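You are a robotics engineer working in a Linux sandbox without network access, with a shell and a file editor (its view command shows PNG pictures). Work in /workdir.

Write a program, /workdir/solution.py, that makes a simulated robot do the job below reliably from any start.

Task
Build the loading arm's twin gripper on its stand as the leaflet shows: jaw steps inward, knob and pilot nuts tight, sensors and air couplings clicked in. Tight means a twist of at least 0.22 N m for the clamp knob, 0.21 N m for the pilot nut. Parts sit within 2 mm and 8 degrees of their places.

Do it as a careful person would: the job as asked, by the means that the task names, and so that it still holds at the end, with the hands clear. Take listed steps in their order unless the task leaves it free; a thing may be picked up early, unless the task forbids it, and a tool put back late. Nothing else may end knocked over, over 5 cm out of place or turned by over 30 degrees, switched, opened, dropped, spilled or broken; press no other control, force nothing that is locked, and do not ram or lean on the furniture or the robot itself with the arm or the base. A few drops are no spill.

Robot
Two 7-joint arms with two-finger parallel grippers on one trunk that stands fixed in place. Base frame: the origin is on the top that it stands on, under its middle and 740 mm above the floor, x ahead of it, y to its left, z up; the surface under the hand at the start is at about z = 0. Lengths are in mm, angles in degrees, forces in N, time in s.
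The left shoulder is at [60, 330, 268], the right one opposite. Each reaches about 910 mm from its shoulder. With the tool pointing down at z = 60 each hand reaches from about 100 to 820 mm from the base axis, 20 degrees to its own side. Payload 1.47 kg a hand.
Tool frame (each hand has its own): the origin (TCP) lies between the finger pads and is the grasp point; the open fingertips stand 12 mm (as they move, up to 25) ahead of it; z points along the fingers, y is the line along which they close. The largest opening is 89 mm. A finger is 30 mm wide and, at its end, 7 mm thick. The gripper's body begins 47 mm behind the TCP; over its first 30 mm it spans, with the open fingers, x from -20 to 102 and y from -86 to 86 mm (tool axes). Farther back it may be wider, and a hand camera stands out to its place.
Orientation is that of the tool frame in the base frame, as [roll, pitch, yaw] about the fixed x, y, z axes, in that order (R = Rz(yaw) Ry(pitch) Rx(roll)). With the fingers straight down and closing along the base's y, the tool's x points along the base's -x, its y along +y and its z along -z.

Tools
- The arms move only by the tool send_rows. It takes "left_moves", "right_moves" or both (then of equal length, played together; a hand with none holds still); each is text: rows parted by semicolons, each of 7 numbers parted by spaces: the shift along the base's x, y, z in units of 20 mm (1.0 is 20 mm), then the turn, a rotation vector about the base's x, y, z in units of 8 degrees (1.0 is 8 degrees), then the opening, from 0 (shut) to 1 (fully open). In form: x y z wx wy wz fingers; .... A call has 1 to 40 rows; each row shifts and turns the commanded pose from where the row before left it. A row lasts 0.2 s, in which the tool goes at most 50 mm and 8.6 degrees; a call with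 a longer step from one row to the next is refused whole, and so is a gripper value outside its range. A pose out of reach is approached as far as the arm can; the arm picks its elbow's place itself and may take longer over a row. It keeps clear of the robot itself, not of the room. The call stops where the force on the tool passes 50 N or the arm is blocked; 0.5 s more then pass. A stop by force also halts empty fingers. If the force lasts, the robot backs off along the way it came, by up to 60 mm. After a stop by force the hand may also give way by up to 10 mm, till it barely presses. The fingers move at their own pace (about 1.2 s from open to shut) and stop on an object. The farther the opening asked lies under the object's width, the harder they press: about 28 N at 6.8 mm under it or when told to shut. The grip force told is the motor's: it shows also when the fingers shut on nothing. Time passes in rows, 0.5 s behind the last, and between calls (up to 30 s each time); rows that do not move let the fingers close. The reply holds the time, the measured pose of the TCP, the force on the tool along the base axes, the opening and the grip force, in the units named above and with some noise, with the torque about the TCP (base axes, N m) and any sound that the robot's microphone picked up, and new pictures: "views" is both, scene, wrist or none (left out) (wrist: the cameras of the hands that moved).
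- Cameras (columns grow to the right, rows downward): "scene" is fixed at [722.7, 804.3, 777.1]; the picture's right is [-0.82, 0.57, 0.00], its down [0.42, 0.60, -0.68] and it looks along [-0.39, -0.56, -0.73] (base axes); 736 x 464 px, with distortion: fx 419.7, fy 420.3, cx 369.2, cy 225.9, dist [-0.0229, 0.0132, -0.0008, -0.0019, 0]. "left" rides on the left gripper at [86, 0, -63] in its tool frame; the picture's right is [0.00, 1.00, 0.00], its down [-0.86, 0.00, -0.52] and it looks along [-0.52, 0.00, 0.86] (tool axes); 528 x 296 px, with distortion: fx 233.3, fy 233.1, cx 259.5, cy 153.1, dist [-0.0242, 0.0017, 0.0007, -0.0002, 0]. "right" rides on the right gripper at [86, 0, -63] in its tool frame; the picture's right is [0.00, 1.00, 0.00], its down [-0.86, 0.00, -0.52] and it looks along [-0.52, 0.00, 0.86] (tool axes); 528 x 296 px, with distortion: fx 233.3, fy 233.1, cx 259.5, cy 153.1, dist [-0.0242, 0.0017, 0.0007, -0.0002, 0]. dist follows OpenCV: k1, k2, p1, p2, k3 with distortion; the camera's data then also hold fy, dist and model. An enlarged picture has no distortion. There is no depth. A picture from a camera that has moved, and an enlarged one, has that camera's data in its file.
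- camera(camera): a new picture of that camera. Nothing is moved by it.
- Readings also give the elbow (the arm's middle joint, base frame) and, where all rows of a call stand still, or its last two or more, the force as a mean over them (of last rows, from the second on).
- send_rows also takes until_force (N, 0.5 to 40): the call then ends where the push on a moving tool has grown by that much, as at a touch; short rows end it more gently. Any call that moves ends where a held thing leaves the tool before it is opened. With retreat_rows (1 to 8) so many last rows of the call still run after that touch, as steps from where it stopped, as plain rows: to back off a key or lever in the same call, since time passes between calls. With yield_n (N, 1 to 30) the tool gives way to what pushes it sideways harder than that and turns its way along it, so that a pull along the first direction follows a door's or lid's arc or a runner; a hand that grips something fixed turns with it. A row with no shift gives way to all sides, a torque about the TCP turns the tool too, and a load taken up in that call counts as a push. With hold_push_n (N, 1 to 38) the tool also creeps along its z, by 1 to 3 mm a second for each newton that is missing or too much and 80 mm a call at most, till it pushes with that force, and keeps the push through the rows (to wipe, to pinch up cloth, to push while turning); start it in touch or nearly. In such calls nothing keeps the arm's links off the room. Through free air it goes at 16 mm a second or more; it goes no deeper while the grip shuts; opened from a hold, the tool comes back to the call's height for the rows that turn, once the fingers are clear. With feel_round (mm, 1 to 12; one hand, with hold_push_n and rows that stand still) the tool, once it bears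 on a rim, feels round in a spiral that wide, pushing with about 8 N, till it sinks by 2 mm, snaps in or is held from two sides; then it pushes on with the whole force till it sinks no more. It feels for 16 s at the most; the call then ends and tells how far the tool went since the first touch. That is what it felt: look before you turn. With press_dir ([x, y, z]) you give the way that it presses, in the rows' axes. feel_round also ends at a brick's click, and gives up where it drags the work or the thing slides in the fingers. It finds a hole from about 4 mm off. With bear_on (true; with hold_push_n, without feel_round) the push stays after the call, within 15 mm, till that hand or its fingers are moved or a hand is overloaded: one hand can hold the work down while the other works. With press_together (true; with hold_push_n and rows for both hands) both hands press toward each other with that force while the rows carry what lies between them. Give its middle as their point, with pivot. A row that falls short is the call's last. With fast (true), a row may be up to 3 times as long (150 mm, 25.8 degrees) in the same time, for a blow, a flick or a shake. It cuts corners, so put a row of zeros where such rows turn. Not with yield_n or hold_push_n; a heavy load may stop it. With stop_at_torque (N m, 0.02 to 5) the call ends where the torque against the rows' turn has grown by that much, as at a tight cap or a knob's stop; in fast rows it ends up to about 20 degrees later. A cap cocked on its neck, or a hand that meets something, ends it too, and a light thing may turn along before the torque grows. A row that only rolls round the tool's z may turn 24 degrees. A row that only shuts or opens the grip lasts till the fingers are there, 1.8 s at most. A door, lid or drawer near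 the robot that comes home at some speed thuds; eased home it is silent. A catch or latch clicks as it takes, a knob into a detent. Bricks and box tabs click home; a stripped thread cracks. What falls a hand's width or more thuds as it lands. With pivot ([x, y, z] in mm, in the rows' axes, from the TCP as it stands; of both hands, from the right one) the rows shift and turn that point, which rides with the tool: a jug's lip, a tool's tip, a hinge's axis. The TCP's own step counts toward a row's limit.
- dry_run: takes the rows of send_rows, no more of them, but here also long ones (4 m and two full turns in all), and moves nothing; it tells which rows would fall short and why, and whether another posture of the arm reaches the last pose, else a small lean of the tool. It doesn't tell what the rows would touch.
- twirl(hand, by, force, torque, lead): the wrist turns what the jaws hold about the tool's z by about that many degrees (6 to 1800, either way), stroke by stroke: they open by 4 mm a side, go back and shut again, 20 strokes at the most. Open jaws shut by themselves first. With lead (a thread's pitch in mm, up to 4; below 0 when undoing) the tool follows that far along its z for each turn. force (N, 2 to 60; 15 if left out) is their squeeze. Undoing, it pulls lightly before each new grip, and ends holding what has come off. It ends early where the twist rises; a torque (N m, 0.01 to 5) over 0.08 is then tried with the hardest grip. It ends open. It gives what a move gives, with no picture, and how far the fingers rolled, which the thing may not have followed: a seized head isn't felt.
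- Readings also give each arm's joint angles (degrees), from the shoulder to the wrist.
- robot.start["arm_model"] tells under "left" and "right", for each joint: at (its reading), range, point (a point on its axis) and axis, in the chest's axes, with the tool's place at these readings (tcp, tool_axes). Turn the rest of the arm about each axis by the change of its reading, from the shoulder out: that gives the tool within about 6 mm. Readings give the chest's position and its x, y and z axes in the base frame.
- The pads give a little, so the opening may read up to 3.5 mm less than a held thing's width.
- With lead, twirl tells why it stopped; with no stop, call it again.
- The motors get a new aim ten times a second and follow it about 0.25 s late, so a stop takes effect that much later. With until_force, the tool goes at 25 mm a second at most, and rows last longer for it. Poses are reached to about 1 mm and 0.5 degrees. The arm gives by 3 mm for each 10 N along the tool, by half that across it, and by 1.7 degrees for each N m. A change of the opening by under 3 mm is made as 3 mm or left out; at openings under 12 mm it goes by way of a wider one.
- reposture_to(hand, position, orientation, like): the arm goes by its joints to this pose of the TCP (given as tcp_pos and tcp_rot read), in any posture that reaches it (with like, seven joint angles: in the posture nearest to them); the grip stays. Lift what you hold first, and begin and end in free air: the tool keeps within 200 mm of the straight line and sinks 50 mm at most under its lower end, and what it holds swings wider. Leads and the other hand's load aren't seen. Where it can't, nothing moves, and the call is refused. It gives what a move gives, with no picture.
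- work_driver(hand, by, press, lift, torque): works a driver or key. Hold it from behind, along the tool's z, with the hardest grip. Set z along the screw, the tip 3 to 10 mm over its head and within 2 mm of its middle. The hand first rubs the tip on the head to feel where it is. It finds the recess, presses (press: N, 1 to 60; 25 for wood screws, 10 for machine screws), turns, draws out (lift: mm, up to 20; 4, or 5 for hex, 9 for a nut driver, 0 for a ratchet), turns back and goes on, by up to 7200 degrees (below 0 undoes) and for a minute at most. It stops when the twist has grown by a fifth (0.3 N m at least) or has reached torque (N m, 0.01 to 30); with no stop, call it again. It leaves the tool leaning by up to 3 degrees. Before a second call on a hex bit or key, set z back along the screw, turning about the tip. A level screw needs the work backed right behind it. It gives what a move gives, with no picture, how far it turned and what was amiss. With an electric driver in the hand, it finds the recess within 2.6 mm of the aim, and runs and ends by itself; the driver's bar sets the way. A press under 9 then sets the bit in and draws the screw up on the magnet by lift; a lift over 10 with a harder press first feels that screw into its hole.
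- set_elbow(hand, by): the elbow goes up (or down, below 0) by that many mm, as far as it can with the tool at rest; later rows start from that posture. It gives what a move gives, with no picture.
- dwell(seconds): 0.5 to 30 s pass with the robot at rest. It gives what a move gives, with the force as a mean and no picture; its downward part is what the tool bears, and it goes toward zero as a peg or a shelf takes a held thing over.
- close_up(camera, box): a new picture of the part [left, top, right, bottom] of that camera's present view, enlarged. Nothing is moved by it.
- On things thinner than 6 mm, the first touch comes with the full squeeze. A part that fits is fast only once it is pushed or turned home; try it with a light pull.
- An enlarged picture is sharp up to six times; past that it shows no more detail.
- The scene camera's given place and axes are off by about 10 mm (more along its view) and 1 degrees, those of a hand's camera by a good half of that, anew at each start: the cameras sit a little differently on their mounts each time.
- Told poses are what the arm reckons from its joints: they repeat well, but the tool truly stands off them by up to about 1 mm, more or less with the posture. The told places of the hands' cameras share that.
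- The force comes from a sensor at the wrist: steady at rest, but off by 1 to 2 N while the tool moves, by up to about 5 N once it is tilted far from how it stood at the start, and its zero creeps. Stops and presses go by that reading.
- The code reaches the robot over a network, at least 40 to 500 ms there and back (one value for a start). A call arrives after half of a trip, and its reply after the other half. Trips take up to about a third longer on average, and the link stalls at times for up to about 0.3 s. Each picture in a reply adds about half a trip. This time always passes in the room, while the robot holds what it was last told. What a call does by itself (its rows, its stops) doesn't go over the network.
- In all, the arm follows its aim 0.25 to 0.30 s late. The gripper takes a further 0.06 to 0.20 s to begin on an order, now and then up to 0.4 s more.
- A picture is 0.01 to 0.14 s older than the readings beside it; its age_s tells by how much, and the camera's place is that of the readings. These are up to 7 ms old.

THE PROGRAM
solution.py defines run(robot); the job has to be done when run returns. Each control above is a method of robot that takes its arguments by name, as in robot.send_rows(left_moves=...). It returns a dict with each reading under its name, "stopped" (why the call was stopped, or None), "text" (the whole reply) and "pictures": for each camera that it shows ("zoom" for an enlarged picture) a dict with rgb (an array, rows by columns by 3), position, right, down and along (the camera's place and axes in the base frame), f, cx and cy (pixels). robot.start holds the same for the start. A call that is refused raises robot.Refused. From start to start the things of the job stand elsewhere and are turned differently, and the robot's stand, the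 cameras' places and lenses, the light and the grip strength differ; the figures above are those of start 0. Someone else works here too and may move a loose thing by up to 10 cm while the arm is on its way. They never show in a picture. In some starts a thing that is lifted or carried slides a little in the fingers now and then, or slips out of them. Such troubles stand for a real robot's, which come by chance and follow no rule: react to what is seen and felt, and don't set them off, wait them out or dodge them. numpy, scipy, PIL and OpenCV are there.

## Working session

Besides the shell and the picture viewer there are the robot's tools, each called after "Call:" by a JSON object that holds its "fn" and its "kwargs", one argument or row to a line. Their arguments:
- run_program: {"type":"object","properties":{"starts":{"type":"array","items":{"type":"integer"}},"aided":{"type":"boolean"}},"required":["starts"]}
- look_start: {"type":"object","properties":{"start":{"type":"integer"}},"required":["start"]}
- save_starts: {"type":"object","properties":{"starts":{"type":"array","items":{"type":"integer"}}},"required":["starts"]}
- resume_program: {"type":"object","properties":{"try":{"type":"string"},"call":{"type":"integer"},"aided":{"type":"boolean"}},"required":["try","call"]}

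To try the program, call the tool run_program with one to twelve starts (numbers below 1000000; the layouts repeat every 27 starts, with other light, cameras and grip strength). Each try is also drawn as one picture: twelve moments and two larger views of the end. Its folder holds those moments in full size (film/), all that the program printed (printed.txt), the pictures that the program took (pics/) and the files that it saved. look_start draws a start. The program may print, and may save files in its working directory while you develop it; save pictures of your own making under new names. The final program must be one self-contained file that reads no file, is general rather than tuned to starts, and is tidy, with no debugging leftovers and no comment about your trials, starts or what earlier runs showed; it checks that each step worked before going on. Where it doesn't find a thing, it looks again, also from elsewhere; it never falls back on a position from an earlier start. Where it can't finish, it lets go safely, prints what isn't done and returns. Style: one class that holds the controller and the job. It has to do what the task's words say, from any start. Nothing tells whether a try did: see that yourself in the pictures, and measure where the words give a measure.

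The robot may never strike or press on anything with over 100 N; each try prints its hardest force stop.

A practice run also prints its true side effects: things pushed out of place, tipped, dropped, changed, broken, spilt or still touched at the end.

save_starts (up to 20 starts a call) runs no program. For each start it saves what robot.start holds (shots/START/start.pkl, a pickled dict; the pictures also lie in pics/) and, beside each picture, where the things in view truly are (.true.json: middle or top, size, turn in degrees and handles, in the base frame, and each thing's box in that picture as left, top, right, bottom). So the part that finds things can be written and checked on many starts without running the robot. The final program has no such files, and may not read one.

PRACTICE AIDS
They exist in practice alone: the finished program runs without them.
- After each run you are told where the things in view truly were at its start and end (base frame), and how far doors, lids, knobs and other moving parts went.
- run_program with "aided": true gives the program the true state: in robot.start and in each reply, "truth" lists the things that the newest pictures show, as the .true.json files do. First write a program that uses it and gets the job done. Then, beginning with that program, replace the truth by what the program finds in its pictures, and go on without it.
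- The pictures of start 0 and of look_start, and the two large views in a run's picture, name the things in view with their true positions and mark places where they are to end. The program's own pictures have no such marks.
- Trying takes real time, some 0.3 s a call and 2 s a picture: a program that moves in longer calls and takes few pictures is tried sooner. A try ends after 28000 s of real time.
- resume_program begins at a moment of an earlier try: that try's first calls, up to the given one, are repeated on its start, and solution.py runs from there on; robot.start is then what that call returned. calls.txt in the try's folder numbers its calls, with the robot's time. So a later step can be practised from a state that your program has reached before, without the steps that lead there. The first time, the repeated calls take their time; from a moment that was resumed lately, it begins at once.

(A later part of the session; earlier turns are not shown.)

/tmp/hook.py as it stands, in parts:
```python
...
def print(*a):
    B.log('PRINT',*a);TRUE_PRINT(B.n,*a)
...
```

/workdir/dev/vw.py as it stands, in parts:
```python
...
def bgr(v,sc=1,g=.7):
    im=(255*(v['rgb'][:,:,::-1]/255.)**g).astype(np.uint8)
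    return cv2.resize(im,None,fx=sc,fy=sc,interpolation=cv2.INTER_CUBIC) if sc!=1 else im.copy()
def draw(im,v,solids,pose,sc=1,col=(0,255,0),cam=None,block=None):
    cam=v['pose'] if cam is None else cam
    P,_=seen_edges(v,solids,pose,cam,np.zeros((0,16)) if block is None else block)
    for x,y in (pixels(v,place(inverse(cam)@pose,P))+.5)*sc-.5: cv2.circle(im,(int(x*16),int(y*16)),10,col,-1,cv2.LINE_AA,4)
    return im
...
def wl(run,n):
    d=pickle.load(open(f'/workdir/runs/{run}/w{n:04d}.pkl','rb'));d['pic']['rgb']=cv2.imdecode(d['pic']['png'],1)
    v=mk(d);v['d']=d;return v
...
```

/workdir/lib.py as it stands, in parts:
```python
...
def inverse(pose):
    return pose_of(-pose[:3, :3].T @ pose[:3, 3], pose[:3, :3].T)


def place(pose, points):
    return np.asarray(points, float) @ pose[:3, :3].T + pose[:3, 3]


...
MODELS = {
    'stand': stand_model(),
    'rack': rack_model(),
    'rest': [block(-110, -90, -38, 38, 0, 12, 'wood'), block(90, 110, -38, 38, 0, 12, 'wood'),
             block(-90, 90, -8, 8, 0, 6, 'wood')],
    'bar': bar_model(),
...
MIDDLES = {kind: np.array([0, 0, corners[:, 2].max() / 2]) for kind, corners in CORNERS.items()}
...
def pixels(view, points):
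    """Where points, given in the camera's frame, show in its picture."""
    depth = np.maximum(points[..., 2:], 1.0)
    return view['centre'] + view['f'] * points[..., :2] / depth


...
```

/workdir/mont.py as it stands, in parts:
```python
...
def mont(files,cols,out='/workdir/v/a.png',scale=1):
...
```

```bash
cd /workdir && cat src/a_geometry.py src/c_arm.py
```

```text
"""Builds the twin gripper on its stand, in the order of the leaflet.

Things are found by matching solid models against the hand cameras' pictures. Every move is
checked against a model of the bench, and every step is checked by feel and by sight.
Lengths are in mm and angles in degrees; a pose is a 4 x 4 matrix.
"""
import functools
import itertools

import cv2
import numpy as np
from scipy.spatial.transform import Rotation

# ---------------------------------------------------------------- poses

UP = np.array([0.0, 0.0, 1.0])


def turn(vector):
    return cv2.Rodrigues(np.radians(np.asarray(vector, float)))[0]


def turn_vector(rotation):
    return np.degrees(Rotation.from_matrix(rotation).as_rotvec())


def frame(x=0.0, y=0.0, z=0.0, roll=0.0, pitch=0.0, yaw=0.0):
    (cr, cp, cy), (sr, sp, sy) = (f(np.radians([roll, pitch, yaw])) for f in (np.cos, np.sin))
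    return np.array([[cy * cp, cy * sp * sr - sy * cr, cy * sp * cr + sy * sr, x],
                     [sy * cp, sy * sp * sr + cy * cr, sy * sp * cr - cy * sr, y],
                     [-sp, cp * sr, cp * cr, z],
                     [0.0, 0.0, 0.0, 1.0]])


def pose_of(position, rotation):
    pose = np.eye(4)
    pose[:3, :3], pose[:3, 3] = rotation, position
    return pose


def inverse(pose):
    return pose_of(-pose[:3, :3].T @ pose[:3, 3], pose[:3, :3].T)


def place(pose, points):
    return np.asarray(points, float) @ pose[:3, :3].T + pose[:3, 3]


def nudged(pose, change):
    """The pose shifted by change[:3] and turned about its origin by change[3:], in outer axes."""
    return pose_of(pose[:3, 3] + change[:3], turn(change[3:6]) @ pose[:3, :3])


def raised(pose, height):
    return pose_of(pose[:3, 3] + height * UP, pose[:3, :3])


def gap(a, b):
    """The shift and the turn between two poses."""
    cosine = (np.trace(a[:3, :3].T @ b[:3, :3]) - 1) / 2
    return np.linalg.norm(a[:3, 3] - b[:3, 3]), np.degrees(np.arccos(np.clip(cosine, -1, 1)))


def tilt(pose):
    return np.degrees(np.arccos(np.clip(pose[2, 2], -1, 1)))


def heading(vector):
    return np.degrees(np.arctan2(vector[1], vector[0]))


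def wrapped(angle):
    return (angle + 180) % 360 - 180


def unit(vector):
    return vector / (np.linalg.norm(vector, axis=-1, keepdims=True) + 1e-12)


def blend(start, end, share):
    return nudged(start, share * np.r_[end[:3, 3] - start[:3, 3], turn_vector(end[:3, :3] @ start[:3, :3].T)])


def line(start, end, stride=40.0, swing=8.0):
    """Poses on the straight way from start (left out) to end."""
    shift, angle = gap(start, end)
    count = max(1, int(np.ceil(max(shift / stride, angle / swing))))
    return [blend(start, end, (i + 1) / count) for i in range(count)]


# ---------------------------------------------------------------- solids

def lathe(profile, colour, x=0.0, y=0.0, pose=None):
    """A turned solid given by (radius, height) pairs; without a colour it is a hole."""
    profile = np.array(profile, float)
    radius, low, high = profile[:, 0].max(), profile[0, 1], profile[-1, 1]
    ring = np.exp(1j * np.linspace(0, 2 * np.pi, 16, endpoint=False))
    corners = [(r * c.real, r * c.imag, z) for r, z in profile for c in ring]
    return dict(round=True, shape=profile, colour=colour, corners=np.array(corners),
                pose=frame(x, y) if pose is None else pose,
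                low=np.array([-radius, -radius, low]), high=np.array([radius, radius, high]))


def prism(outline, low, high, colour, pose=None):
    """A solid raised from a convex, anticlockwise outline."""
    outline = np.array(outline, float)
    corners = np.array([(x, y, z) for z in (low, high) for x, y in outline])
    return dict(round=False, shape=outline, colour=colour, corners=corners,
                pose=frame() if pose is None else pose, low=corners.min(0), high=corners.max(0))


def block(x0, x1, y0, y1, low, high, colour, pose=None, corner=0.0):
    outline = [(x0 + corner, y0), (x1 - corner, y0), (x1, y0 + corner), (x1, y1 - corner),
               (x1 - corner, y1), (x0 + corner, y1), (x0, y1 - corner), (x0, y0 + corner)]
    return prism(outline if corner else outline[::2], low, high, colour, pose)


def post(radius, low, high, colour, x=0.0, y=0.0, chamfer=0.0):
    top = [(radius, high - chamfer), (radius - chamfer, high)] if chamfer else [(radius, high)]
    return lathe([(radius, low)] + top, colour, x, y)


def hole(radius, low, high, x=0.0, y=0.0, chamfer=0.7):
    return post(radius, low, high, None, x, y) if not chamfer else lathe(
        [(radius, low), (radius, high - chamfer), (radius + chamfer, high)], None, x, y)


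def bounds(solids, pose):
    """The bounding boxes and cylinders of solids, one row each: pose inverse, half size, round."""
    rows = [np.r_[inverse(pose @ s['pose'] @ frame(*(s['low'] + s['high']) / 2))[:3].ravel(),
                  (s['high'] - s['low']) / 2, s['round']] for s in solids if s['colour']]
    return np.array(rows).reshape(-1, 16)


def in_bounds_axes(boxes, points):
    maps = boxes[:, :12].reshape(-1, 3, 4)
    return points @ maps[:, :, :3].transpose(0, 2, 1) + maps[:, None, :, 3]


def distances(boxes, points):
    """The signed distance from each bounding shape (rows) to each point (columns)."""
    local = np.abs(in_bounds_axes(boxes, points))
    rounds = boxes[:, 15] > 0
    local[rounds, :, 0] = np.hypot(local[rounds, :, 0], local[rounds, :, 1])
    local[rounds, :, 1] = -1e3
    local -= boxes[:, None, 12:15]
    return np.linalg.norm(np.maximum(local, 0), axis=2) + np.minimum(local.max(2), 0)


def hidden_by(boxes, points, eye):
    """Which points have one of the bounding shapes between them and the eye."""
    if not len(boxes) or not len(points):
        return np.zeros(len(points), bool)
    start = in_bounds_axes(boxes, points)
    way = in_bounds_axes(boxes, eye[None]) - start + 1e-9
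    half = boxes[:, None, 12:15]
    ends = np.stack([(-half - start) / way, (half - start) / way])
    enter, leave = ends.min(0).max(2), ends.max(0).min(2)
    a, b = (way[..., :2] ** 2).sum(2), (start[..., :2] * way[..., :2]).sum(2)
    root = np.sqrt(np.maximum(b * b - a * ((start[..., :2] ** 2).sum(2) - half[..., 0] ** 2), 0))
    rounds = boxes[:, 15:] > 0
    enter = np.where(rounds, np.maximum(enter, (-b - root) / a), enter)
    leave = np.where(rounds, np.minimum(leave, (-b + root) / a), leave)
    return (np.minimum(leave, 1) - np.maximum(enter, 0) > 0.006).any(0)


def within(solids, points, skin=0.15):
    """Which points lie in the material of a model; holes count after the solids before them."""
    full = np.zeros(len(points), bool)
    for solid in solids:
        margin = skin if solid['colour'] else -skin
        local = place(inverse(solid['pose']), points)
        near = np.flatnonzero(((local > solid['low'] + margin)
                               & (local < solid['high'] - margin)).all(1))
        local, shape = local[near], solid['shape']
        if solid['round']:
            hit = np.hypot(*local[:, :2].T) < np.interp(local[:, 2], *shape.T[::-1]) - margin
        else:
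            inward = unit(np.roll(shape, -1, 0) - shape)[:, ::-1] * [-1, 1]
            hit = (local[:, :2] @ inward.T - (shape * inward).sum(1) > margin).all(1)
        full[near[hit]] = bool(solid['colour'])
    return full


def edge_points(solids, eye, spacing):
    """Points on the edges and outlines of a model that the eye sees, and their directions."""
    points, directions = [], []
    for solid in solids:
        shape, lines, arcs = solid['shape'], [], []
        if solid['round']:
            x, y, z = place(inverse(solid['pose']), eye)
            for radius, height in shape:
                count = max(10, int(2 * np.pi * radius / spacing))
                ring = np.exp(2j * np.pi * np.arange(count) / count)
                arcs.append(np.c_[radius * ring.real, radius * ring.imag, np.full(count, height),
                                  -ring.imag, ring.real, np.zeros(count)])
            for (r0, z0), (r1, z1) in zip(shape, shape[1:]):
                cosine = (r0 + (r1 - r0) * (z - z0) / (z1 - z0)) / (np.hypot(x, y) + 1e-9)
                if solid['colour'] and abs(cosine) < 1:
                    for angle in np.arctan2(y, x) + np.arccos(cosine) * np.array([1, -1]):
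                        c, s = np.cos(angle), np.sin(angle)
                        lines.append((r0 * c, r0 * s, z0, r1 * c, r1 * s, z1))
        else:
            low, high = solid['low'][2], solid['high'][2]
            sides = unit(np.roll(shape, -1, 0) - shape)
            for a, b, bend in zip(shape, np.roll(shape, -1, 0), (sides * np.roll(sides, 1, 0)).sum(1)):
                lines += [(*a, low, *b, low), (*a, high, *b, high)] + [(*a, low, *a, high)] * int(bend < 0.8)
        if lines:
            start, way = np.hsplit(np.array(lines), 2)
            way = way - start
            counts = np.round(np.linalg.norm(way, axis=1) / spacing).astype(int)
            index = np.repeat(np.arange(len(lines)), counts)
            share = (np.arange(len(index)) - (np.cumsum(counts) - counts)[index] + 0.5) / counts[index]
            arcs.append(np.c_[start[index] + share[:, None] * way[index], unit(way[index])])
        found = np.vstack(arcs)
        points.append(place(solid['pose'], found[:, :3]))
        directions.append(found[:, 3:] @ solid['pose'][:3, :3].T)
    points, directions = np.vstack(points), np.vstack(directions)
    for steps in (np.array([0.4, 0.9, 1.6, 2.6]), np.r_[4:20:2.0, 20:64:4.0]):
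        rays = points[:, None] + steps[:, None] * unit(eye - points)[:, None]
        seen = ~within(solids, rays.reshape(-1, 3)).reshape(-1, len(steps)).any(1)
        points, directions = points[seen], directions[seen]
    return points, directions


# ---------------------------------------------------------------- the robot

HANDS = ('left', 'right')
SHOULDERS = {'left': np.array([60.0, 330.0, 268.0]), 'right': np.array([60.0, -330.0, 268.0])}
UPPER_ARM, FOREARM = np.hypot(52.5, 293.0), np.hypot(77.5, 342.5)
WRIST_OFFSET, HAND_LENGTH = 76.0, 247.0
FULL_OPENING = 89.0
DOWNWARD = frame(roll=180)
CAMERA_MOUNT = frame(86, 0, -63, pitch=-31.1) @ frame(yaw=90)
TRUNK = [post(52, 0, 70, 'grey', -3), block(-250, 64, -32, 32, 65, 140, 'black'),
         block(-400, -40, -40, 40, 100, 500, 'black')]


def other(hand):
    return HANDS[hand == 'left']


def posture(hand, pose):
    """Joint angles, elbow and wrist for a tool pose with the elbow up; None if out of easy reach."""
    shoulder, along = SHOULDERS[hand], pose[:3, 2]
    offset = (pose[:3, 3] - shoulder) * [1, 1, 0]
    for _ in range(6):
        offset = unit(offset - along * (offset @ along))
        wrist = pose[:3, 3] - HAND_LENGTH * along - WRIST_OFFSET * offset - shoulder
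        span = np.linalg.norm(wrist)
        reach = np.clip(span, 140, UPPER_ARM + FOREARM - 8)
        outward = unit(wrist * [1, 1, 0])
        slope = np.arctan2(wrist @ outward, wrist[2])
        upper = slope - np.arccos((UPPER_ARM ** 2 + reach ** 2 - FOREARM ** 2) / (2 * UPPER_ARM * reach))
        lower = slope + np.arccos((FOREARM ** 2 + reach ** 2 - UPPER_ARM ** 2) / (2 * FOREARM * reach))
        lower += np.arctan2(77.5, 342.5)
        forearm = np.sin(lower) * outward + np.cos(lower) * UP
        offset = offset + unit(forearm - along * (forearm @ along))
    offset = unit(offset)
    if span != reach or wrist @ outward < 70:
        return None
    hinge, across = unit(np.cross(forearm, along)), np.cross(UP, outward)
    sense = 1 if hand == 'right' else -1
    lift = upper - np.arctan2(52.5, 293.0)
    joints = np.degrees([sense * np.arctan2(outward[1], outward[0]), lift, 0, lower - lift,
                         sense * np.arctan2(np.cross(across, hinge) @ forearm, across @ hinge),
                         np.arccos(forearm @ along),
                         sense * np.arctan2(np.cross(offset, pose[:3, 0]) @ along, offset @ pose[:3, 0])])
    if (np.abs(joints) > [165, 105, 1, 178, 110, 165, 163]).any() or joints[5] < 12:
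        return None
    return joints, shoulder + UPPER_ARM * (np.sin(upper) * outward + np.cos(upper) * UP), shoulder + wrist


def arm_terms(hand, pose, wrist_angle):
    """A tool pose as bearing, radius, height, lean and roll, all relative to the arm's base."""
    offset = pose[:3, 3] - SHOULDERS[hand] * [1, 1, 0]
    bearing = heading(offset)
    relative = turn([0, 0, -bearing]) @ pose[:3, :3] @ DOWNWARD[:3, :3]
    lean = unit(np.cross(UP, relative[:, 2])) * tilt(relative)
    roll = heading((turn(-lean) @ relative)[:, 0])
    expected = wrist_angle * (1 if hand == 'left' else -1)
    return np.array([bearing, np.hypot(*offset[:2]), offset[2], *lean[:2], expected + wrapped(roll - expected)])


def arm_pose(hand, terms):
    bearing, radius, height, lean_x, lean_y, roll = terms
    return (frame(*SHOULDERS[hand][:2], yaw=bearing) @ pose_of([radius, 0, height], turn([lean_x, lean_y, 0]))
            @ frame(yaw=roll) @ DOWNWARD)


def fingertip(opening):
    """How far the fingertips stand ahead of the tool's origin."""
    return np.sqrt(55.0 ** 2 - (opening / 2 - 9) ** 2) - 30.0


def finger_solids(opening):
    """Pads, plates and backings of both fingers as the hand's camera sees them."""
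    tip, inner = fingertip(opening) - 2, opening / 2
    return [solid for side in (frame(), frame(yaw=180)) for solid in (
        block(-14.6, 14.6, inner, inner + 2.4, tip - 36.8, tip - 0.3, 'black', side),
        block(-14.6, 14.6, inner + 2.4, inner + 7.5, tip - 37.8, tip, 'black', side),
        block(-8.7, 8.7, inner + 7.5, inner + 13.3, tip - 40, tip - 10.5, 'black', side))]


def knuckle_solids(opening):
    tip, inner = fingertip(opening), opening / 2
    return [block(-15, 15, inner - 2, inner + 24, tip - 70, tip - 39, 'black', side)
            for side in (frame(), frame(yaw=180))]


@functools.lru_cache(maxsize=None)
def hand_balls(opening):
    """The hand as balls (x, y, z, radius) in the tool's frame."""
    tip, inner = fingertip(opening), opening / 2
    knuckle = np.interp(opening, [13, 36, 62, 89], [52, 62, 72, 80]), np.interp(opening, [13, 89], [-46, -72])
    balls = []
    for side in (-1, 1):
        balls += [(x, side * (inner + y), tip - z, 1) for x in np.linspace(-14, 14, 6)
                  for y in (1, 6) for z in (1, 7, 14, 22, 30, 38)]
        balls += [(x, side * (inner + 9), tip - z, 3.5) for x in (-6, 0, 6) for z in (13, 20, 28, 36)]
        balls += [(x, side * (inner + 8), tip - 47, 8) for x in (-8, 8)]
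        balls += [(0, side * (inner + 8 + s * (knuckle[0] - inner - 8)), tip - 47 + s * (knuckle[1] - tip + 47), 8)
                  for s in (0.33, 0.67, 1)]
    balls += [(x, y, -58, 11) for x in (-10, 10) for y in np.linspace(-42, 42, 8)]
    balls += [(0, y, z, r) for z, r in ((-80, 28), (-110, 33), (-140, 38)) for y in (-24, 0, 24)]
    balls += [(-42, y, z, 17) for y in (-8, 8) for z in (-95, -110)]
    balls += [(92, 0, -79, 23), (70, 0, -100, 10), (52, 0, -112, 10), (0, 0, -175, 56), (0, 0, -230, 55)]
    return np.array(balls, float)


def arm_balls(hand, elbow, wrist):
    shoulder = SHOULDERS[hand]
    return np.array([(*(shoulder + elbow) / 2, 75), (*elbow, 75), (*(2 * elbow + wrist) / 3, 70),
                     (*(elbow + 2 * wrist) / 3, 65), (*wrist, 65)])


def arm_base(hand):
    x, y = SHOULDERS[hand][:2]
    return [post(64, 0, 12, 'white', x, y), post(47, 12, 340, 'white', x, y),
            block(x - 95, x - 40, y - 30, y + 30, 20, 65, 'white')]


OWN_BASE = {hand: bounds(arm_base(hand), frame()) for hand in HANDS}


def rows(start, poses, opening):
    """The text of the rows that lead from start through poses."""
    steps = [np.r_[(b[:3, 3] - a[:3, 3]) / 20, turn_vector(b[:3, :3] @ a[:3, :3].T) / 8, opening / FULL_OPENING]
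             for a, b in zip([start] + poses, poses)]
    return ';'.join(' '.join(f'{value:.5f}' for value in step) for step in steps)


def sweep(hand, start, end):
    """Poses on the way between two sets of arm terms, a row apart."""
    poses = [arm_pose(hand, start + (end - start) * i / 4) for i in range(5)]
    shift, angle = 4 * np.max([gap(a, b) for a, b in zip(poses, poses[1:])], axis=0)
    count = int(np.ceil(max(shift / 42, (angle + abs(end[0] - start[0]) / 3) / 7.5) - 0.01))
    return [arm_pose(hand, start + (end - start) * (i + 1) / count) for i in range(count)]


def clearance(hand, pose, balls, boxes):
    """The least gap between the arm, with balls on its tool, and bounding shapes."""
    found = posture(hand, pose)
    if found is None:
        return -np.inf
    centres, links = place(pose, balls[:, :3]), arm_balls(hand, *found[1:])
    near = np.vstack([boxes[distances(boxes, pose[None, :3, 3])[:, 0] < 330], OWN_BASE[hand]])
    return min((distances(near, centres) - balls[:, 3]).min(), (distances(boxes, links[:, :3]) - links[:, 3]).min())


def detours(first, last):
    """Corners, in arm terms, of ways between two poses: the plain and low ways first, then random ones."""
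    def over(end, height):
        return np.r_[end[:2], max(end[2], height), end[3:]]

    yield [first, last]
    low, high = sorted([first[2], last[2]])
    for height in (low, high, high + 30, high + 70, high + 120, high + 200):
        for widest, upright in ((900, 1), (600, 1), (480, 0), (360, 0), (250, 0)):
            tops = [over(end, min(height, end[2] + widest / 4)) for end in (first, last)]
            inner = [np.r_[end[0], np.clip(end[1], 240, widest), max(end[2], height), upright * end[3:5], end[5]]
                     for end in (first, last)]
            yield [first, tops[0], *inner, tops[1], last]
    random = np.random.default_rng(0)
    for _ in range(150):
        shares = np.sort(random.random((2, 6)), axis=0)
        inner = first + shares * (last - first)
        inner[:, 1:3] = random.uniform([220, 100], [600, 380], (2, 2))
        yield [first, over(first, first[2] + random.uniform(0, 80)), *inner,
               over(last, last[2] + random.uniform(0, 80)), last]


def route(hand, start, wrist_angle, goal, balls, boxes, margin=14.0):
    """A free way from start to goal as poses a row apart; None if none is found."""
    rooms = [clearance(hand, pose, balls, boxes) for pose in (start, goal)]
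    if rooms[1] < 0:
        return None

    def free(pose):
        wanted = min(room - 1 + 0.15 * max(gap(pose, end)[0] - 40, 0) for room, end in zip(rooms, (start, goal)))
        return clearance(hand, pose, balls, boxes) >= min(margin, wanted)

    for corners in detours(arm_terms(hand, start, wrist_angle), arm_terms(hand, goal, posture(hand, goal)[0][6])):
        if all(free(arm_pose(hand, corner)) for corner in corners[1:-1]):
            legs = [leg for leg in (sweep(hand, a, b) for a, b in zip(corners, corners[1:])) if leg]
            poses = [pose for leg in legs for pose in leg]
            halves = (blend(a, b, 0.5) for a, b in zip([start] + poses, poses))
            if all(map(free, poses[::3])) and all(map(free, poses)) and all(map(free, halves)):
                return [pose for leg in legs for pose in leg + leg[-1:]] or [goal]
    return None


def vantage(point, yaw, lean, distance):
    """The tool's pose from which its camera sees a point; a lean lifts the camera's side."""
    rotation = (frame(yaw=yaw, pitch=-lean) @ DOWNWARD)[:3, :3]
    return pose_of(point - rotation @ place(CAMERA_MOUNT, distance * unit(np.array([0, -0.18, 1]))), rotation)
```

```bash
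cd /workdir && cat dev/hook.py dev/vw.py mk.sh dev/ed.py build.py mont.py
```

```text
import pickle, time, os, traceback
RESUME=None
STOP=99
SUB=None
TRUE_PRINT=print
class Dev(GripperBuilder):
    n=0;k=0
    def log(s,*a):
        with open('log.txt','a') as f: TRUE_PRINT('%d %.0f'%(s.n,s.readings['t']),*a,file=f)
    def call(s,control,**a):
        r=GripperBuilder.call(s,control,**a);s.n+=1;h=s.hand
        if control=='close_up': s.pic=r['pictures']['zoom'];return r
        if control=='camera': return r
        extra=[l for l in r['text'].split('\n') if not l.startswith(('left_','right_','t:','chest')) and 'joints allow' not in l]
        extra=[l.replace('the force on the tool changed by as much as was asked; the commanded pose now lies on the row\'s line, as far along as the tool got','force').replace('hand out of reach, approached as far as the arm can','OOR') for l in extra]
        o={k:v for k,v in a.items() if k not in('views','left_moves','right_moves','hand','press_dir','position','orientation','like')}
        mv=a.get(h+'_moves','')
        s.log(' .',control[:5],mv.count(';')+1,o or '',np.round(r[h+'_tcp_pos'],1),'F',r[h+'_contact_force'],'w',r[h+'_width'],'J3 %d J7 %d'%tuple(r[h+'_joint angles'][i] for i in(2,6)),[e for e in extra if not e.startswith('stops so far')] or '')
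        return r
    def look(s,*a,**k):
        v=GripperBuilder.look(s,*a,**k);v['n']=s.n;s.last=v
        p=s.pic;pickle.dump(dict(pic=dict(rgb=None,png=cv2.imencode('.png',p['rgb'])[1],f=p['f'],cx=p['cx'],cy=p['cy']),tool=v['tool'],opening=v['opening'],hand=s.hand,mount=s.mounts.get(s.hand,CAMERA_MOUNT),stand=s.stand,leaflet=s.leaflet,built=len(s.built),held=s.held,things=[dict(t) for t in s.things]),open('w%04d.pkl'%s.n,'wb'))
        return v
    def rel(s,t): return '%s%s y%d t%d e%.2f c%.2f'%(t['kind'],place(inverse(s.stand),t['pose'][:3,3]).round().astype(int),heading((inverse(s.stand)@t['pose'])[:,0]),tilt(t['pose']),t.get('edges',0),t.get('colour',0))
    def calibrate(s):
        GripperBuilder.calibrate(s);s.log('CAL',s.hand,(inverse(CAMERA_MOUNT)@s.mounts[s.hand])[:3,3].round(1),s.stand[:3,3].round(1),heading(s.stand[:,0]).round(2))
    def search(s,p,*a):
        GripperBuilder.search(s,p,*a);s.log('SEARCH',s.hand,len(p),{k:len(s.known(k)) for k in MODELS if s.known(k)})
        if len(p)>300: s.log('   ','; '.join(s.rel(t) for t in s.things))
    def inspect(s,t):
        r=GripperBuilder.inspect(s,t);s.log('INSPECT',s.rel(t),'->',s.rel(r) if r else None);return r
    def grasp(s,p):
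        s.log('GRASP',p['hand'],p['thing']['kind'],'move' if p['goal'] is not None else 'direct','cost %d lean %d open %d'%(p['cost'],180-tilt(p['take']['tool']),p['take']['opening']),p['take']['tool'][:3,3].round(1))
        GripperBuilder.grasp(s,p)
    def travel(s,g,o=None):
        r=GripperBuilder.travel(s,g,o)
        if not r: s.log('NOWAY',g[0][:3,3].round())
        return r
    def see_held(s,v):
        p=s.held['pose'];r=GripperBuilder.see_held(s,v);q=s.held['pose'];pv=frame(z=fingertip(s.width())-6);d=inverse(pv)@q@inverse(p)@pv
        sh=fit_pose([v],MODELS[s.held['kind']],v['tool']@q,[0]*6,[.7])[1]
        s.log('HELD','SLID' if r else '',d[:3,3].round(1),turn_vector(d[:3,:3]).round(1),'%.2f'%sh);return r
    def find_leaflet(s):
        GripperBuilder.find_leaflet(s);r=inverse(s.bench)@s.leaflet;s.log('LEAFLET',r[:2,3].round(),round(heading(r[:,0]),1))
    def see_stand(s,*a):
        r=GripperBuilder.see_stand(s,*a);s.log('STAND',(r[:3,3]-s.stand[:3,3]).round(2),round(gap(r,s.stand)[1],2));return r
    def line_up(s,*a):
        r=GripperBuilder.line_up(s,*a);s.log('SEAT',r['tool'][:3,3].round(1),'lean %d'%(180-tilt(r['tool'])));return r
    def check_seated(s,*a):
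        r=GripperBuilder.check_seated(s,*a);s.log('CHECK',a[0],r);return r
    def fit(s,kind,seat):
        s.log('STEP',len(s.built),kind,'real %d cpu %d'%(time.time()-T0,time.process_time()))
        pickle.dump({k:v for k,v in s.__dict__.items() if k not in('robot','readings','pic','last')},open('state%d.pk'%s.n,'wb'))
        if len(s.built)>=STOP: s.bench=None;raise KeyError
        GripperBuilder.fit(s,kind,seat)
    def prepare(s):
        if RESUME: s.__dict__.update(pickle.load(open(RESUME,'rb')));s.aim={h:s.aim[h] if gap(s.aim[h],s.tool(h))[0]<3 else s.tool(h) for h in HANDS}
        else: GripperBuilder.prepare(s)
        if SUB: STEPS[:]=[STEPS[i] for i in SUB[s.main]]
def print(*a):
    B.log('PRINT',*a);TRUE_PRINT(B.n,*a)
def run(robot):
    global B,T0
    T0=time.time();np.set_printoptions(precision=2,suppress=True,linewidth=250,legacy='1.25')
    if 'pictures' not in robot.start: robot.start['pictures']={}
    B=Dev(robot)
    try: B.run()
    except KeyError:
        if len(B.built)<STOP: TRUE_PRINT(traceback.format_exc()[-900:])
    except Exception: TRUE_PRINT(traceback.format_exc()[-900:])
    TRUE_PRINT('built',len(B.built),'t',B.readings['t'],'real',round(time.time()-T0))
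import pickle,glob,cv2,numpy as np
from lib import *
np.set_printoptions(precision=2,suppress=True,linewidth=200)
def load(run,pat='*'):
    return [dict(pickle.load(open(f,'rb')),file=f) for f in sorted(glob.glob(f'/workdir/runs/{run}/v??_{pat}.pkl'))]
def mk(d,lens=None):
    v=view_of(d['pic'],d['tool']@(d.get('mount',CAMERA_MOUNT) if lens is None else CAMERA_MOUNT@lens),bounds(finger_solids(d['opening'])+knuckle_solids(d['opening']),d['tool']));v.update(tool=d['tool'],opening=d['opening']);v['rgb']=d['pic']['rgb'];return v
def bgr(v,sc=1,g=.7):
    im=(255*(v['rgb'][:,:,::-1]/255.)**g).astype(np.uint8)
    return cv2.resize(im,None,fx=sc,fy=sc,interpolation=cv2.INTER_CUBIC) if sc!=1 else im.copy()
def draw(im,v,solids,pose,sc=1,col=(0,255,0),cam=None,block=None):
    cam=v['pose'] if cam is None else cam
    P,_=seen_edges(v,solids,pose,cam,np.zeros((0,16)) if block is None else block)
    for x,y in (pixels(v,place(inverse(cam)@pose,P))+.5)*sc-.5: cv2.circle(im,(int(x*16),int(y*16)),10,col,-1,cv2.LINE_AA,4)
    return im
import json
KIND={'carrier bar':'bar','gripper body':'body','wedge piston':'piston','jaw cover':'cover','stepped jaw':'jaw','clamp knob':'knob','pilot nut':'nut','jaw sensor':'sensor','air coupling':'coupling'}
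def truth(n):
    return [(KIND[t['name']],t) for t in json.load(open(f'/workdir/shots/{n%27}/pics/000_scene.true.json'))['things']]
def wl(run,n):
    d=pickle.load(open(f'/workdir/runs/{run}/w{n:04d}.pkl','rb'));d['pic']['rgb']=cv2.imdecode(d['pic']['png'],1)
    v=mk(d);v['d']=d;return v
def wn(run): return sorted(int(f[-8:-4]) for f in glob.glob(f'/workdir/runs/{run}/w0*.pkl')+glob.glob(f'/workdir/runs/{run}/w1*.pkl'))
def state(run,n): return pickle.load(open(f'/workdir/runs/{run}/state{n}.pk','rb'))
def show(v,things,sc=1,label=True):
    im=bgr(v,sc)
    for t in things:
        p=pixels(v,place(inverse(v['pose']),t['pose'][:3,3]))
        if -50<p[0]<v['image'].shape[1]+50 and -50<p[1]<v['image'].shape[0]+50 and place(inverse(v['pose']),t['pose'][:3,3])[2]>20:
            draw(im,v,MODELS[t['kind']],t['pose'],sc)
            if label: cv2.putText(im,'%s %.2f %.2f'%(t['kind'],t.get('edges',0),t.get('colour',0)),(int(p[0]*sc)-20,int(p[1]*sc)+20),0,.4,(255,0,255),1)
    return im
#!/bin/bash
# mk.sh [STOP] [RESUME]
cd /workdir; sed -e "s#^STOP=99#STOP=${1:-99}#" -e "s#^RESUME=None#RESUME=${2:+'$2' or }None#" dev/hook.py > /tmp/hook.py; ./py build.py /tmp/hook.py; cp solution.py /tmp/sol.py; ./py build.py; cp /tmp/sol.py solution.py
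def sub(path,pairs):
    path='/workdir/'+path;s=open(path).read()
    for a,b in pairs:
        assert s.count(a)==1,(s.count(a),a)
        s=s.replace(a,b)
    open(path,'w').write(s)
def between(path,a,b,new):
    path='/workdir/'+path;s=open(path).read();i=s.index(a);j=s.index(b,i) if b else len(s)
    open(path,'w').write(s[:i]+new+s[j:])
P='src/m_controller.py'
import sys,glob
src=''.join(open(f).read() for f in sorted(glob.glob('/workdir/src/*.py')))
for f in sys.argv[1:]: src+='\n\n'+open(f).read()
open('/workdir/solution.py','w').write(src)
open('/workdir/lib.py','w').write(src)
compile(src,'solution.py','exec')
import sys,cv2,numpy as np
def mont(files,cols,out='/workdir/v/a.png',scale=1):
    ims=[cv2.imread(f) if isinstance(f,str) else f for f in files]
    if scale!=1: ims=[cv2.resize(i,None,fx=scale,fy=scale,interpolation=cv2.INTER_AREA if scale<1 else cv2.INTER_CUBIC) for i in ims]
    H=max(i.shape[0] for i in ims);W=max(i.shape[1] for i in ims)
    rows=(len(ims)+cols-1)//cols
    M=np.zeros((rows*H,cols*W,3),np.uint8)
    for k,i in enumerate(ims):
        if i.ndim==2:i=cv2.cvtColor(i,cv2.COLOR_GRAY2BGR)
        y,x=k//cols*H,k%cols*W
        M[y:y+i.shape[0],x:x+i.shape[1]]=i
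        if isinstance(files[k],str): cv2.putText(M,files[k].split('/')[-1][:-4],(x+3,y+14),0,.45,(0,255,255),1)
    cv2.imwrite(out,M)
if __name__=='__main__': mont(sys.argv[3:],int(sys.argv[1]),scale=float(sys.argv[2]))
```

```bash
cd /workdir && cat > dev/t1.py <<'E'
from vw import *
from mont import mont
ims=[]
for run,n in [('012_start0',141),('012_start0',156),('012_start7',181),('012_start5',180),('012_start5',205),('012_start2',232)]:
    v=wl(run,n);h=v['d']['held']
    pose=v['tool']@h['pose']
    c=pixels(v,place(inverse(v['pose']),place(pose,MIDDLES['jaw'])))
    im=bgr(v,2);a=im.copy();draw(im,v,MODELS['jaw'],pose,2)
    x,y=(c*2).astype(int);r=150
    pad=lambda i:cv2.copyMakeBorder(i,r,r,r,r,0)[y:y+2*r,x:x+2*r]
    ims+=[pad(a),pad(im)]
    print(run,n,v['image'].shape,h['grip'],h['pose'][:3].round(1).tolist(),v['opening'])
mont(ims,4)
E
./py dev/t1.py; grep -n -E "GRASP|HELD|CHECK|STEP|PRINT" runs/012_start7/log.txt | sed -n 20,60p
```

```text
012_start0 141 (296, 528, 3) 1 [[1.0, 0.0, 0.0, -7.7], [0.0, -1.0, 0.0, -0.0], [0.0, -0.0, -1.0, 40.7]] 11.6
012_start0 156 (296, 528, 3) 325 [[-1.0, -0.0, 0.0, 8.2], [-0.0, 1.0, -0.0, 0.0], [0.0, -0.0, -1.0, 41.1]] 12.0
012_start7 181 (296, 528, 3) 1 [[1.0, 0.0, 0.0, -7.9], [0.0, -1.0, 0.0, -0.0], [0.0, -0.0, -1.0, 40.3]] 11.5
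012_start5 180 (296, 528, 3) 7 [[1.0, 0.0, 0.0, -18.8], [0.0, -1.0, 0.0, -0.0], [0.0, -0.0, -1.0, 42.5]] 12.1
012_start5 205 (296, 528, 3) 1 [[1.0, 0.0, 0.0, -7.8], [0.0, -1.0, 0.0, -0.0], [0.0, -0.0, -1.0, 41.6]] 12.1
012_start2 232 (296, 528, 3) 1 [[1.0, 0.0, 0.0, -8.0], [0.0, -1.0, 0.0, -0.0], [0.0, -0.0, -1.0, 40.5]] 12.0
142:146 610 GRASP right piston direct cost 24 lean 0 open 26 [184.5 -20.1  52. ]
148:152 622 HELD  [-0.3 -0.1 -0.2] [-0.   0.1  0. ] 0.71
156:157 636 CHECK piston [(0.76, [0.1, 0.1]), (0.59, [2.6, 0.4]), (0.53, [5.9, 0.1]), (0.44, [8.9, 0.0])]
157:157 636 STEP 5 piston real 1165 cpu 129
161:160 645 GRASP right piston direct cost 23 lean 0 open 26 [  45.5 -102.6   52. ]
168:167 660 HELD  [-0.3 -0.1 -0.2] [-0.   0.1  0. ] 0.68
176:172 674 CHECK piston [(0.7, [0.1, 0.2]), (0.58, [2.6, 0.5]), (0.5, [6.0, 0.1]), (0.45, [8.8, 0.3])]
177:172 674 STEP 6 jaw real 1246 cpu 135
181:175 684 GRASP right jaw direct cost 22 lean 0 open 22 [ 550.  -484.4   40.9]
187:181 701 HELD SLID [-4.  -0.   3.3] [ 0.   2.3 -0. ] 0.68
195:186 710 CHECK jaw [(0.49, [0.8, 0.6]), (0.45, [3.7, 0.7]), (0.56, [5.8, 0.5]), (0.41, [8.5, 0.2])]
196:186 710 STEP 7 jaw real 1317 cpu 143
200:189 718 GRASP right jaw direct cost 23 lean 0 open 22 [ 340.3 -491.    40.9]
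206:195 732 HELD  [-0.3  0.1 -0.1] [-0. -0.  0.] 0.66
214:200 741 CHECK jaw [(0.85, [0.4, 0.7]), (0.62, [2.2, 0.8]), (0.59, [6.6, 1.0]), (0.55, [8.4, 1.4])]
215:200 741 STEP 8 jaw real 1373 cpu 149
218:202 749 GRASP right jaw direct cost 24 lean 0 open 22 [ 253.2 -489.8   40.9]
224:208 766 HELD  [-0.4  0.  -0.1] [ 0. -0. -0.] 0.74
234:215 784 CHECK jaw [(0.83, [0.7, 0.4]), (0.73, [2.7, 0.2]), (0.56, [6.0, 0.4]), (0.55, [8.7, 0.6])]
235:215 784 STEP 9 jaw real 1443 cpu 154
238:217 793 GRASP right jaw direct cost 32 lean 0 open 22 [ 543.  -356.3   40.4]
244:223 808 HELD  [-0.2 -0.1 -0.1] [ 0. -0. -0.] 0.69
252:228 816 CHECK jaw [(0.81, [0.1, 0.0]), (0.66, [2.2, 0.3]), (0.57, [6.6, 0.5]), (0.58, [8.5, 0.3])]
253:228 816 STEP 10 jaw real 1483 cpu 160
256:230 832 GRASP right jaw direct cost 30 lean 0 open 22 [ 719.8 -244.    42.4]
262:236 849 HELD  [-0.4 -0.  -0.1] [ 0. -0. -0.] 0.71
274:245 878 CHECK jaw [(0.6, [0.5, 2.2]), (0.56, [3.1, 1.9]), (0.55, [6.1, 1.5]), (0.51, [8.6, 1.0])]
275:245 878 STEP 11 jaw real 1646 cpu 170
278:247 884 GRASP right jaw direct cost 38 lean 0 open 22 [ 647.7 -267.1   40.4]
284:253 900 HELD  [-0.3 -0.  -0.1] [ 0. -0. -0.] 0.65
292:258 909 CHECK jaw [(0.82, [0.6, 0.6]), (0.8, [2.5, 0.7]), (0.66, [6.4, 0.8]), (0.57, [8.8, 0.6])]
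293:258 909 STEP 12 cover real 1696 cpu 174
297:261 922 GRASP right cover direct cost 23 lean 0 open 36 [279.9  21.3  38.4]
303:267 937 HELD  [-0.4 -0.1 -0.2] [ 0. -0. -0.] 0.73
311:272 948 CHECK cover [(0.73, [0.2, 0.3]), (0.6, [1.8, 0.3]), (0.42, [5.9, 0.2]), (0.36, [8.2, 0.2])]
312:272 948 STEP 13 cover real 1767 cpu 184
316:275 958 GRASP right cover direct cost 23 lean 0 open 36 [174.2 134.7  38.4]
322:281 972 HELD  [-0.2 -0.1 -0.1] [-0.  0.  0.] 0.74
330:286 984 CHECK cover [(0.65, [0.4, 0.3]), (0.46, [2.2, 0.3]), (0.37, [5.8, 0.4]), (0.29, [8.3, 0.2])]
331:286 984 STEP 14 nut real 1839 cpu 191
334:288 993 GRASP right nut direct cost 14 lean 0 open 37 [ 505.  -504.7   31.3]
```

View /workdir/v/a.png

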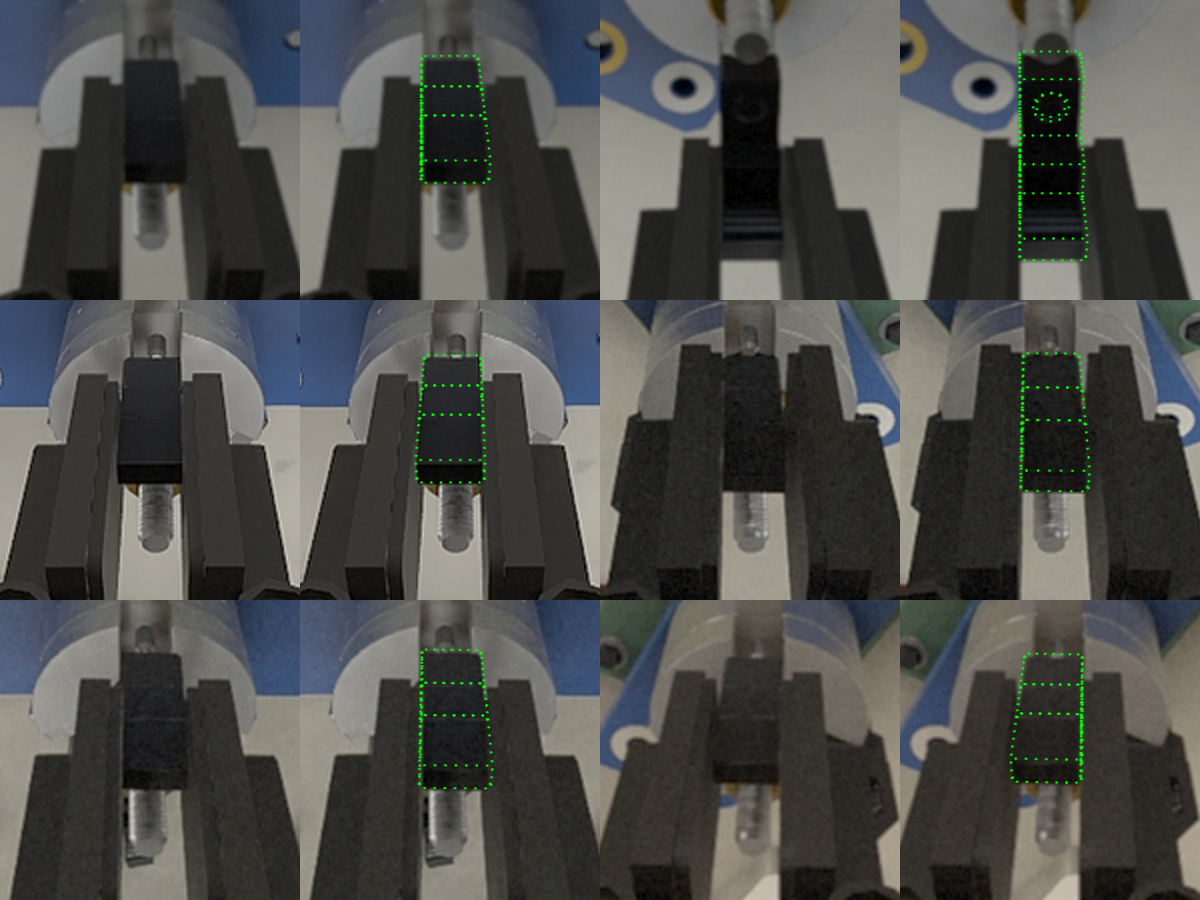

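```bash
cd /workdir && grep -h -H -E "HELD|slipped" runs/0{08,09,10,11,12}*/log.txt | sed 's#runs/##; s#/log.txt##' | awk '{ $2=""; print }' | grep -v -E "HELD +\[ ?-?0\.[0-9]? +-?0\.[0-9]? +-?0\.[0-9]? ?\] .* 0\.[5-9]" | head -70
```

```text
008_start0:61  HELD (array([-0.29, 0.01, -0.1 , -0. , 0.11, 0. ]), 0.5094791015597864)
008_start0:86  HELD (array([-0.43, -0. , -0.22, 0. , -0.03, -0. ]), 0.41795527248566744)
008_start0:102  HELD (array([-0.53, -0.05, -0.35, 0. , 0.03, -0.08]), 0.5003801420400277)
008_start1:63  HELD (array([-0.21, -0.02, 0.05, 0. , 0.04, -0. ]), 0.8066500416745097)
008_start1:85  HELD (array([-0.56, -0.04, -0.35, -0. , -0.03, -0. ]), 0.45419191527768177)
008_start1:103  HELD (array([-0.2 , -0.06, -0.77, -0. , 0.41, 0.84]), 0.6069559086263592)
009_start1:56  PRINT Setback: the bar slipped out of the fingers.
009_start1:72  HELD (array([-0.22, -0.04, -0.01, 0. , 0.06, -0. ]), 0.8050728788074292)
009_start1:91  HELD (array([-0.9 , 0.29, -0.55, -0. , 0.19, 2.73]), 0.5687967979538158)
009_start1:104  HELD (array([-0.26, 0.03, -0.17, -0. , 0.1 , -0. ]), 0.6218800656230974)
009_start1:117  HELD (array([-0.73, -0.04, -0.24, 0. , -0.01, -0. ]), 0.5226203893310023)
009_start1:131  HELD (array([-0.25, -0.06, -0.1 , -0. , 0. , 0. ]), 0.591147488867262)
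009_start1:146  HELD (array([-0.62, -0.09, -0.2 , -0. , 0. , -0. ]), 0.6560449533333578)
009_start1:162  HELD (array([-0.25, 0. , -0.32, -0. , -0. , -0. ]), 0.6650655137735646)
009_start1:240  HELD (array([-0.52, -0. , -0.35, -0. , -0.08, -0. ]), 0.603422964710352)
009_start4:57  HELD (array([-0.13, 0.04, -0.1 , -0.01, -0.03, 0.01]), 0.6083460977255347)
009_start4:90  HELD (array([ 0.15, -0.04, 0.07, 0. , 0.02, 0. ]), 0.5768307262184527)
009_start7:61  HELD (array([ 0. , -0.21, -0.07, -0.01, -0.03, -0.03]), 0.6932854916224623)
009_start7:81  HELD (array([-0.11, -0.14, -0.38, -0. , 0.21, -0.03]), 0.6151551920688423)
009_start7:95  HELD (array([-0.15, -0.03, -0.14, -0. , 0.07, -0. ]), 0.7403690227405474)
009_start7:108  HELD (array([-0.13, 0.04, -0.04, -0. , 0.01, 0. ]), 0.6593922653553741)
009_start7:123  HELD (array([-0.03, -0.11, -0.02, 0. , 0. , -0. ]), 0.6573015814948413)
009_start7:136  HELD (array([-0.43, -0.03, -0.11, 0. , -0. , -0. ]), 0.70576568033444)
009_start7:149  HELD (array([-0.26, -0.08, -0.14, -0. , -0.02, -0. ]), 0.7303400621711489)
009_start7:162  HELD (array([-0.29, -0.06, -0.16, -0. , -0.04, -0. ]), 0.6788733689713308)
009_start8:60  HELD (array([-0.17, -0.28, 0.06, -0.02, 0. , -0.03]), 0.37580719114352423)
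009_start8:81  HELD (array([-0.23, 0.02, -0.05, -0. , -0.01, 0. ]), 0.6374729148938253)
009_start8:98  HELD (array([-0.44, 0.02, -0.14, -0. , -0.02, 0. ]), 0.5930272076815567)
009_start8:114  HELD (array([ 0.17, -0.04, 0.1 , 0. , 0. , 0. ]), 0.5454846079136499)
009_start8:172  PRINT Setback: the coupling slipped out of the fingers.
009_start8:221  HELD (array([-0.09, -0.03, 0. , 0. , -0. , -0. ]), 0.5520686313450993)
009_start8:249  HELD (array([-0.22, -0.03, -0.05, 0. , -0.03, 0. ]), 0.5648983315207251)
012_start0:72  HELD [-0.5 -0. -0.3] [-0. -0. -0.] 0.42
012_start0:141  HELD SLID [-4.2 0.1 3.7] [-0. 1.4 -0. ] 0.49
012_start0:156  HELD SLID [-4.6 0.1 3.7] [-0. 0.1 -0. ] 0.58
012_start0:185  HELD [-0.3 0.1 -0.1] [-0. -0. -0.] 0.45
012_start0:237  HELD [-0.2 -0. -0.1] [ 0. -0. -0.] 0.37
012_start2:80  HELD [-0.2 0. -0.1] [ 0. -0. 0.] 0.44
012_start2:165  HELD [-0.3 0.1 -0.1] [-0. -0. 0.] 0.44
012_start2:208  HELD [-0.2 0.1 -0.1] [-0. -0. 0.] 0.46
012_start2:232  HELD SLID [-4.5 -0.2 3.6] [0. 1.7 0. ] 0.53
012_start2:332  PRINT Setback: the coupling slipped out of the fingers.
012_start2:445  HELD SLID [-0. -0. 1.3] [ 0. -2.3 0. ] 0.64
012_start5:79  HELD [-0.4 -0. -0.3] [-0. -0. -0.] 0.43
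012_start5:108  HELD [-0. 0. -0.] [-0. -0. -0.1] 0.17
012_start5:151  HELD [-0.1 -0. -0. ] [ 0. -0. -0.] 0.47
012_start5:180  HELD SLID [-4.8 0.1 3.1] [-0. 1.7 -0. ] 0.56
012_start5:205  HELD SLID [-4.7 0.2 3.4] [-0. 2.6 -0. ] 0.54
012_start5:232  HELD SLID [-4.6 0.1 3.3] [-0. 2.7 0. ] 0.60
012_start7:94  HELD [-0.4 0.1 -0.2] [ 0. -0. 0.] 0.48
012_start7:181  HELD SLID [-4. -0. 3.3] [ 0. 2.3 -0. ] 0.68grep: runs/010*/log.txt: No such file or directory
grep: runs/011*/log.txt: No such file or directory
```

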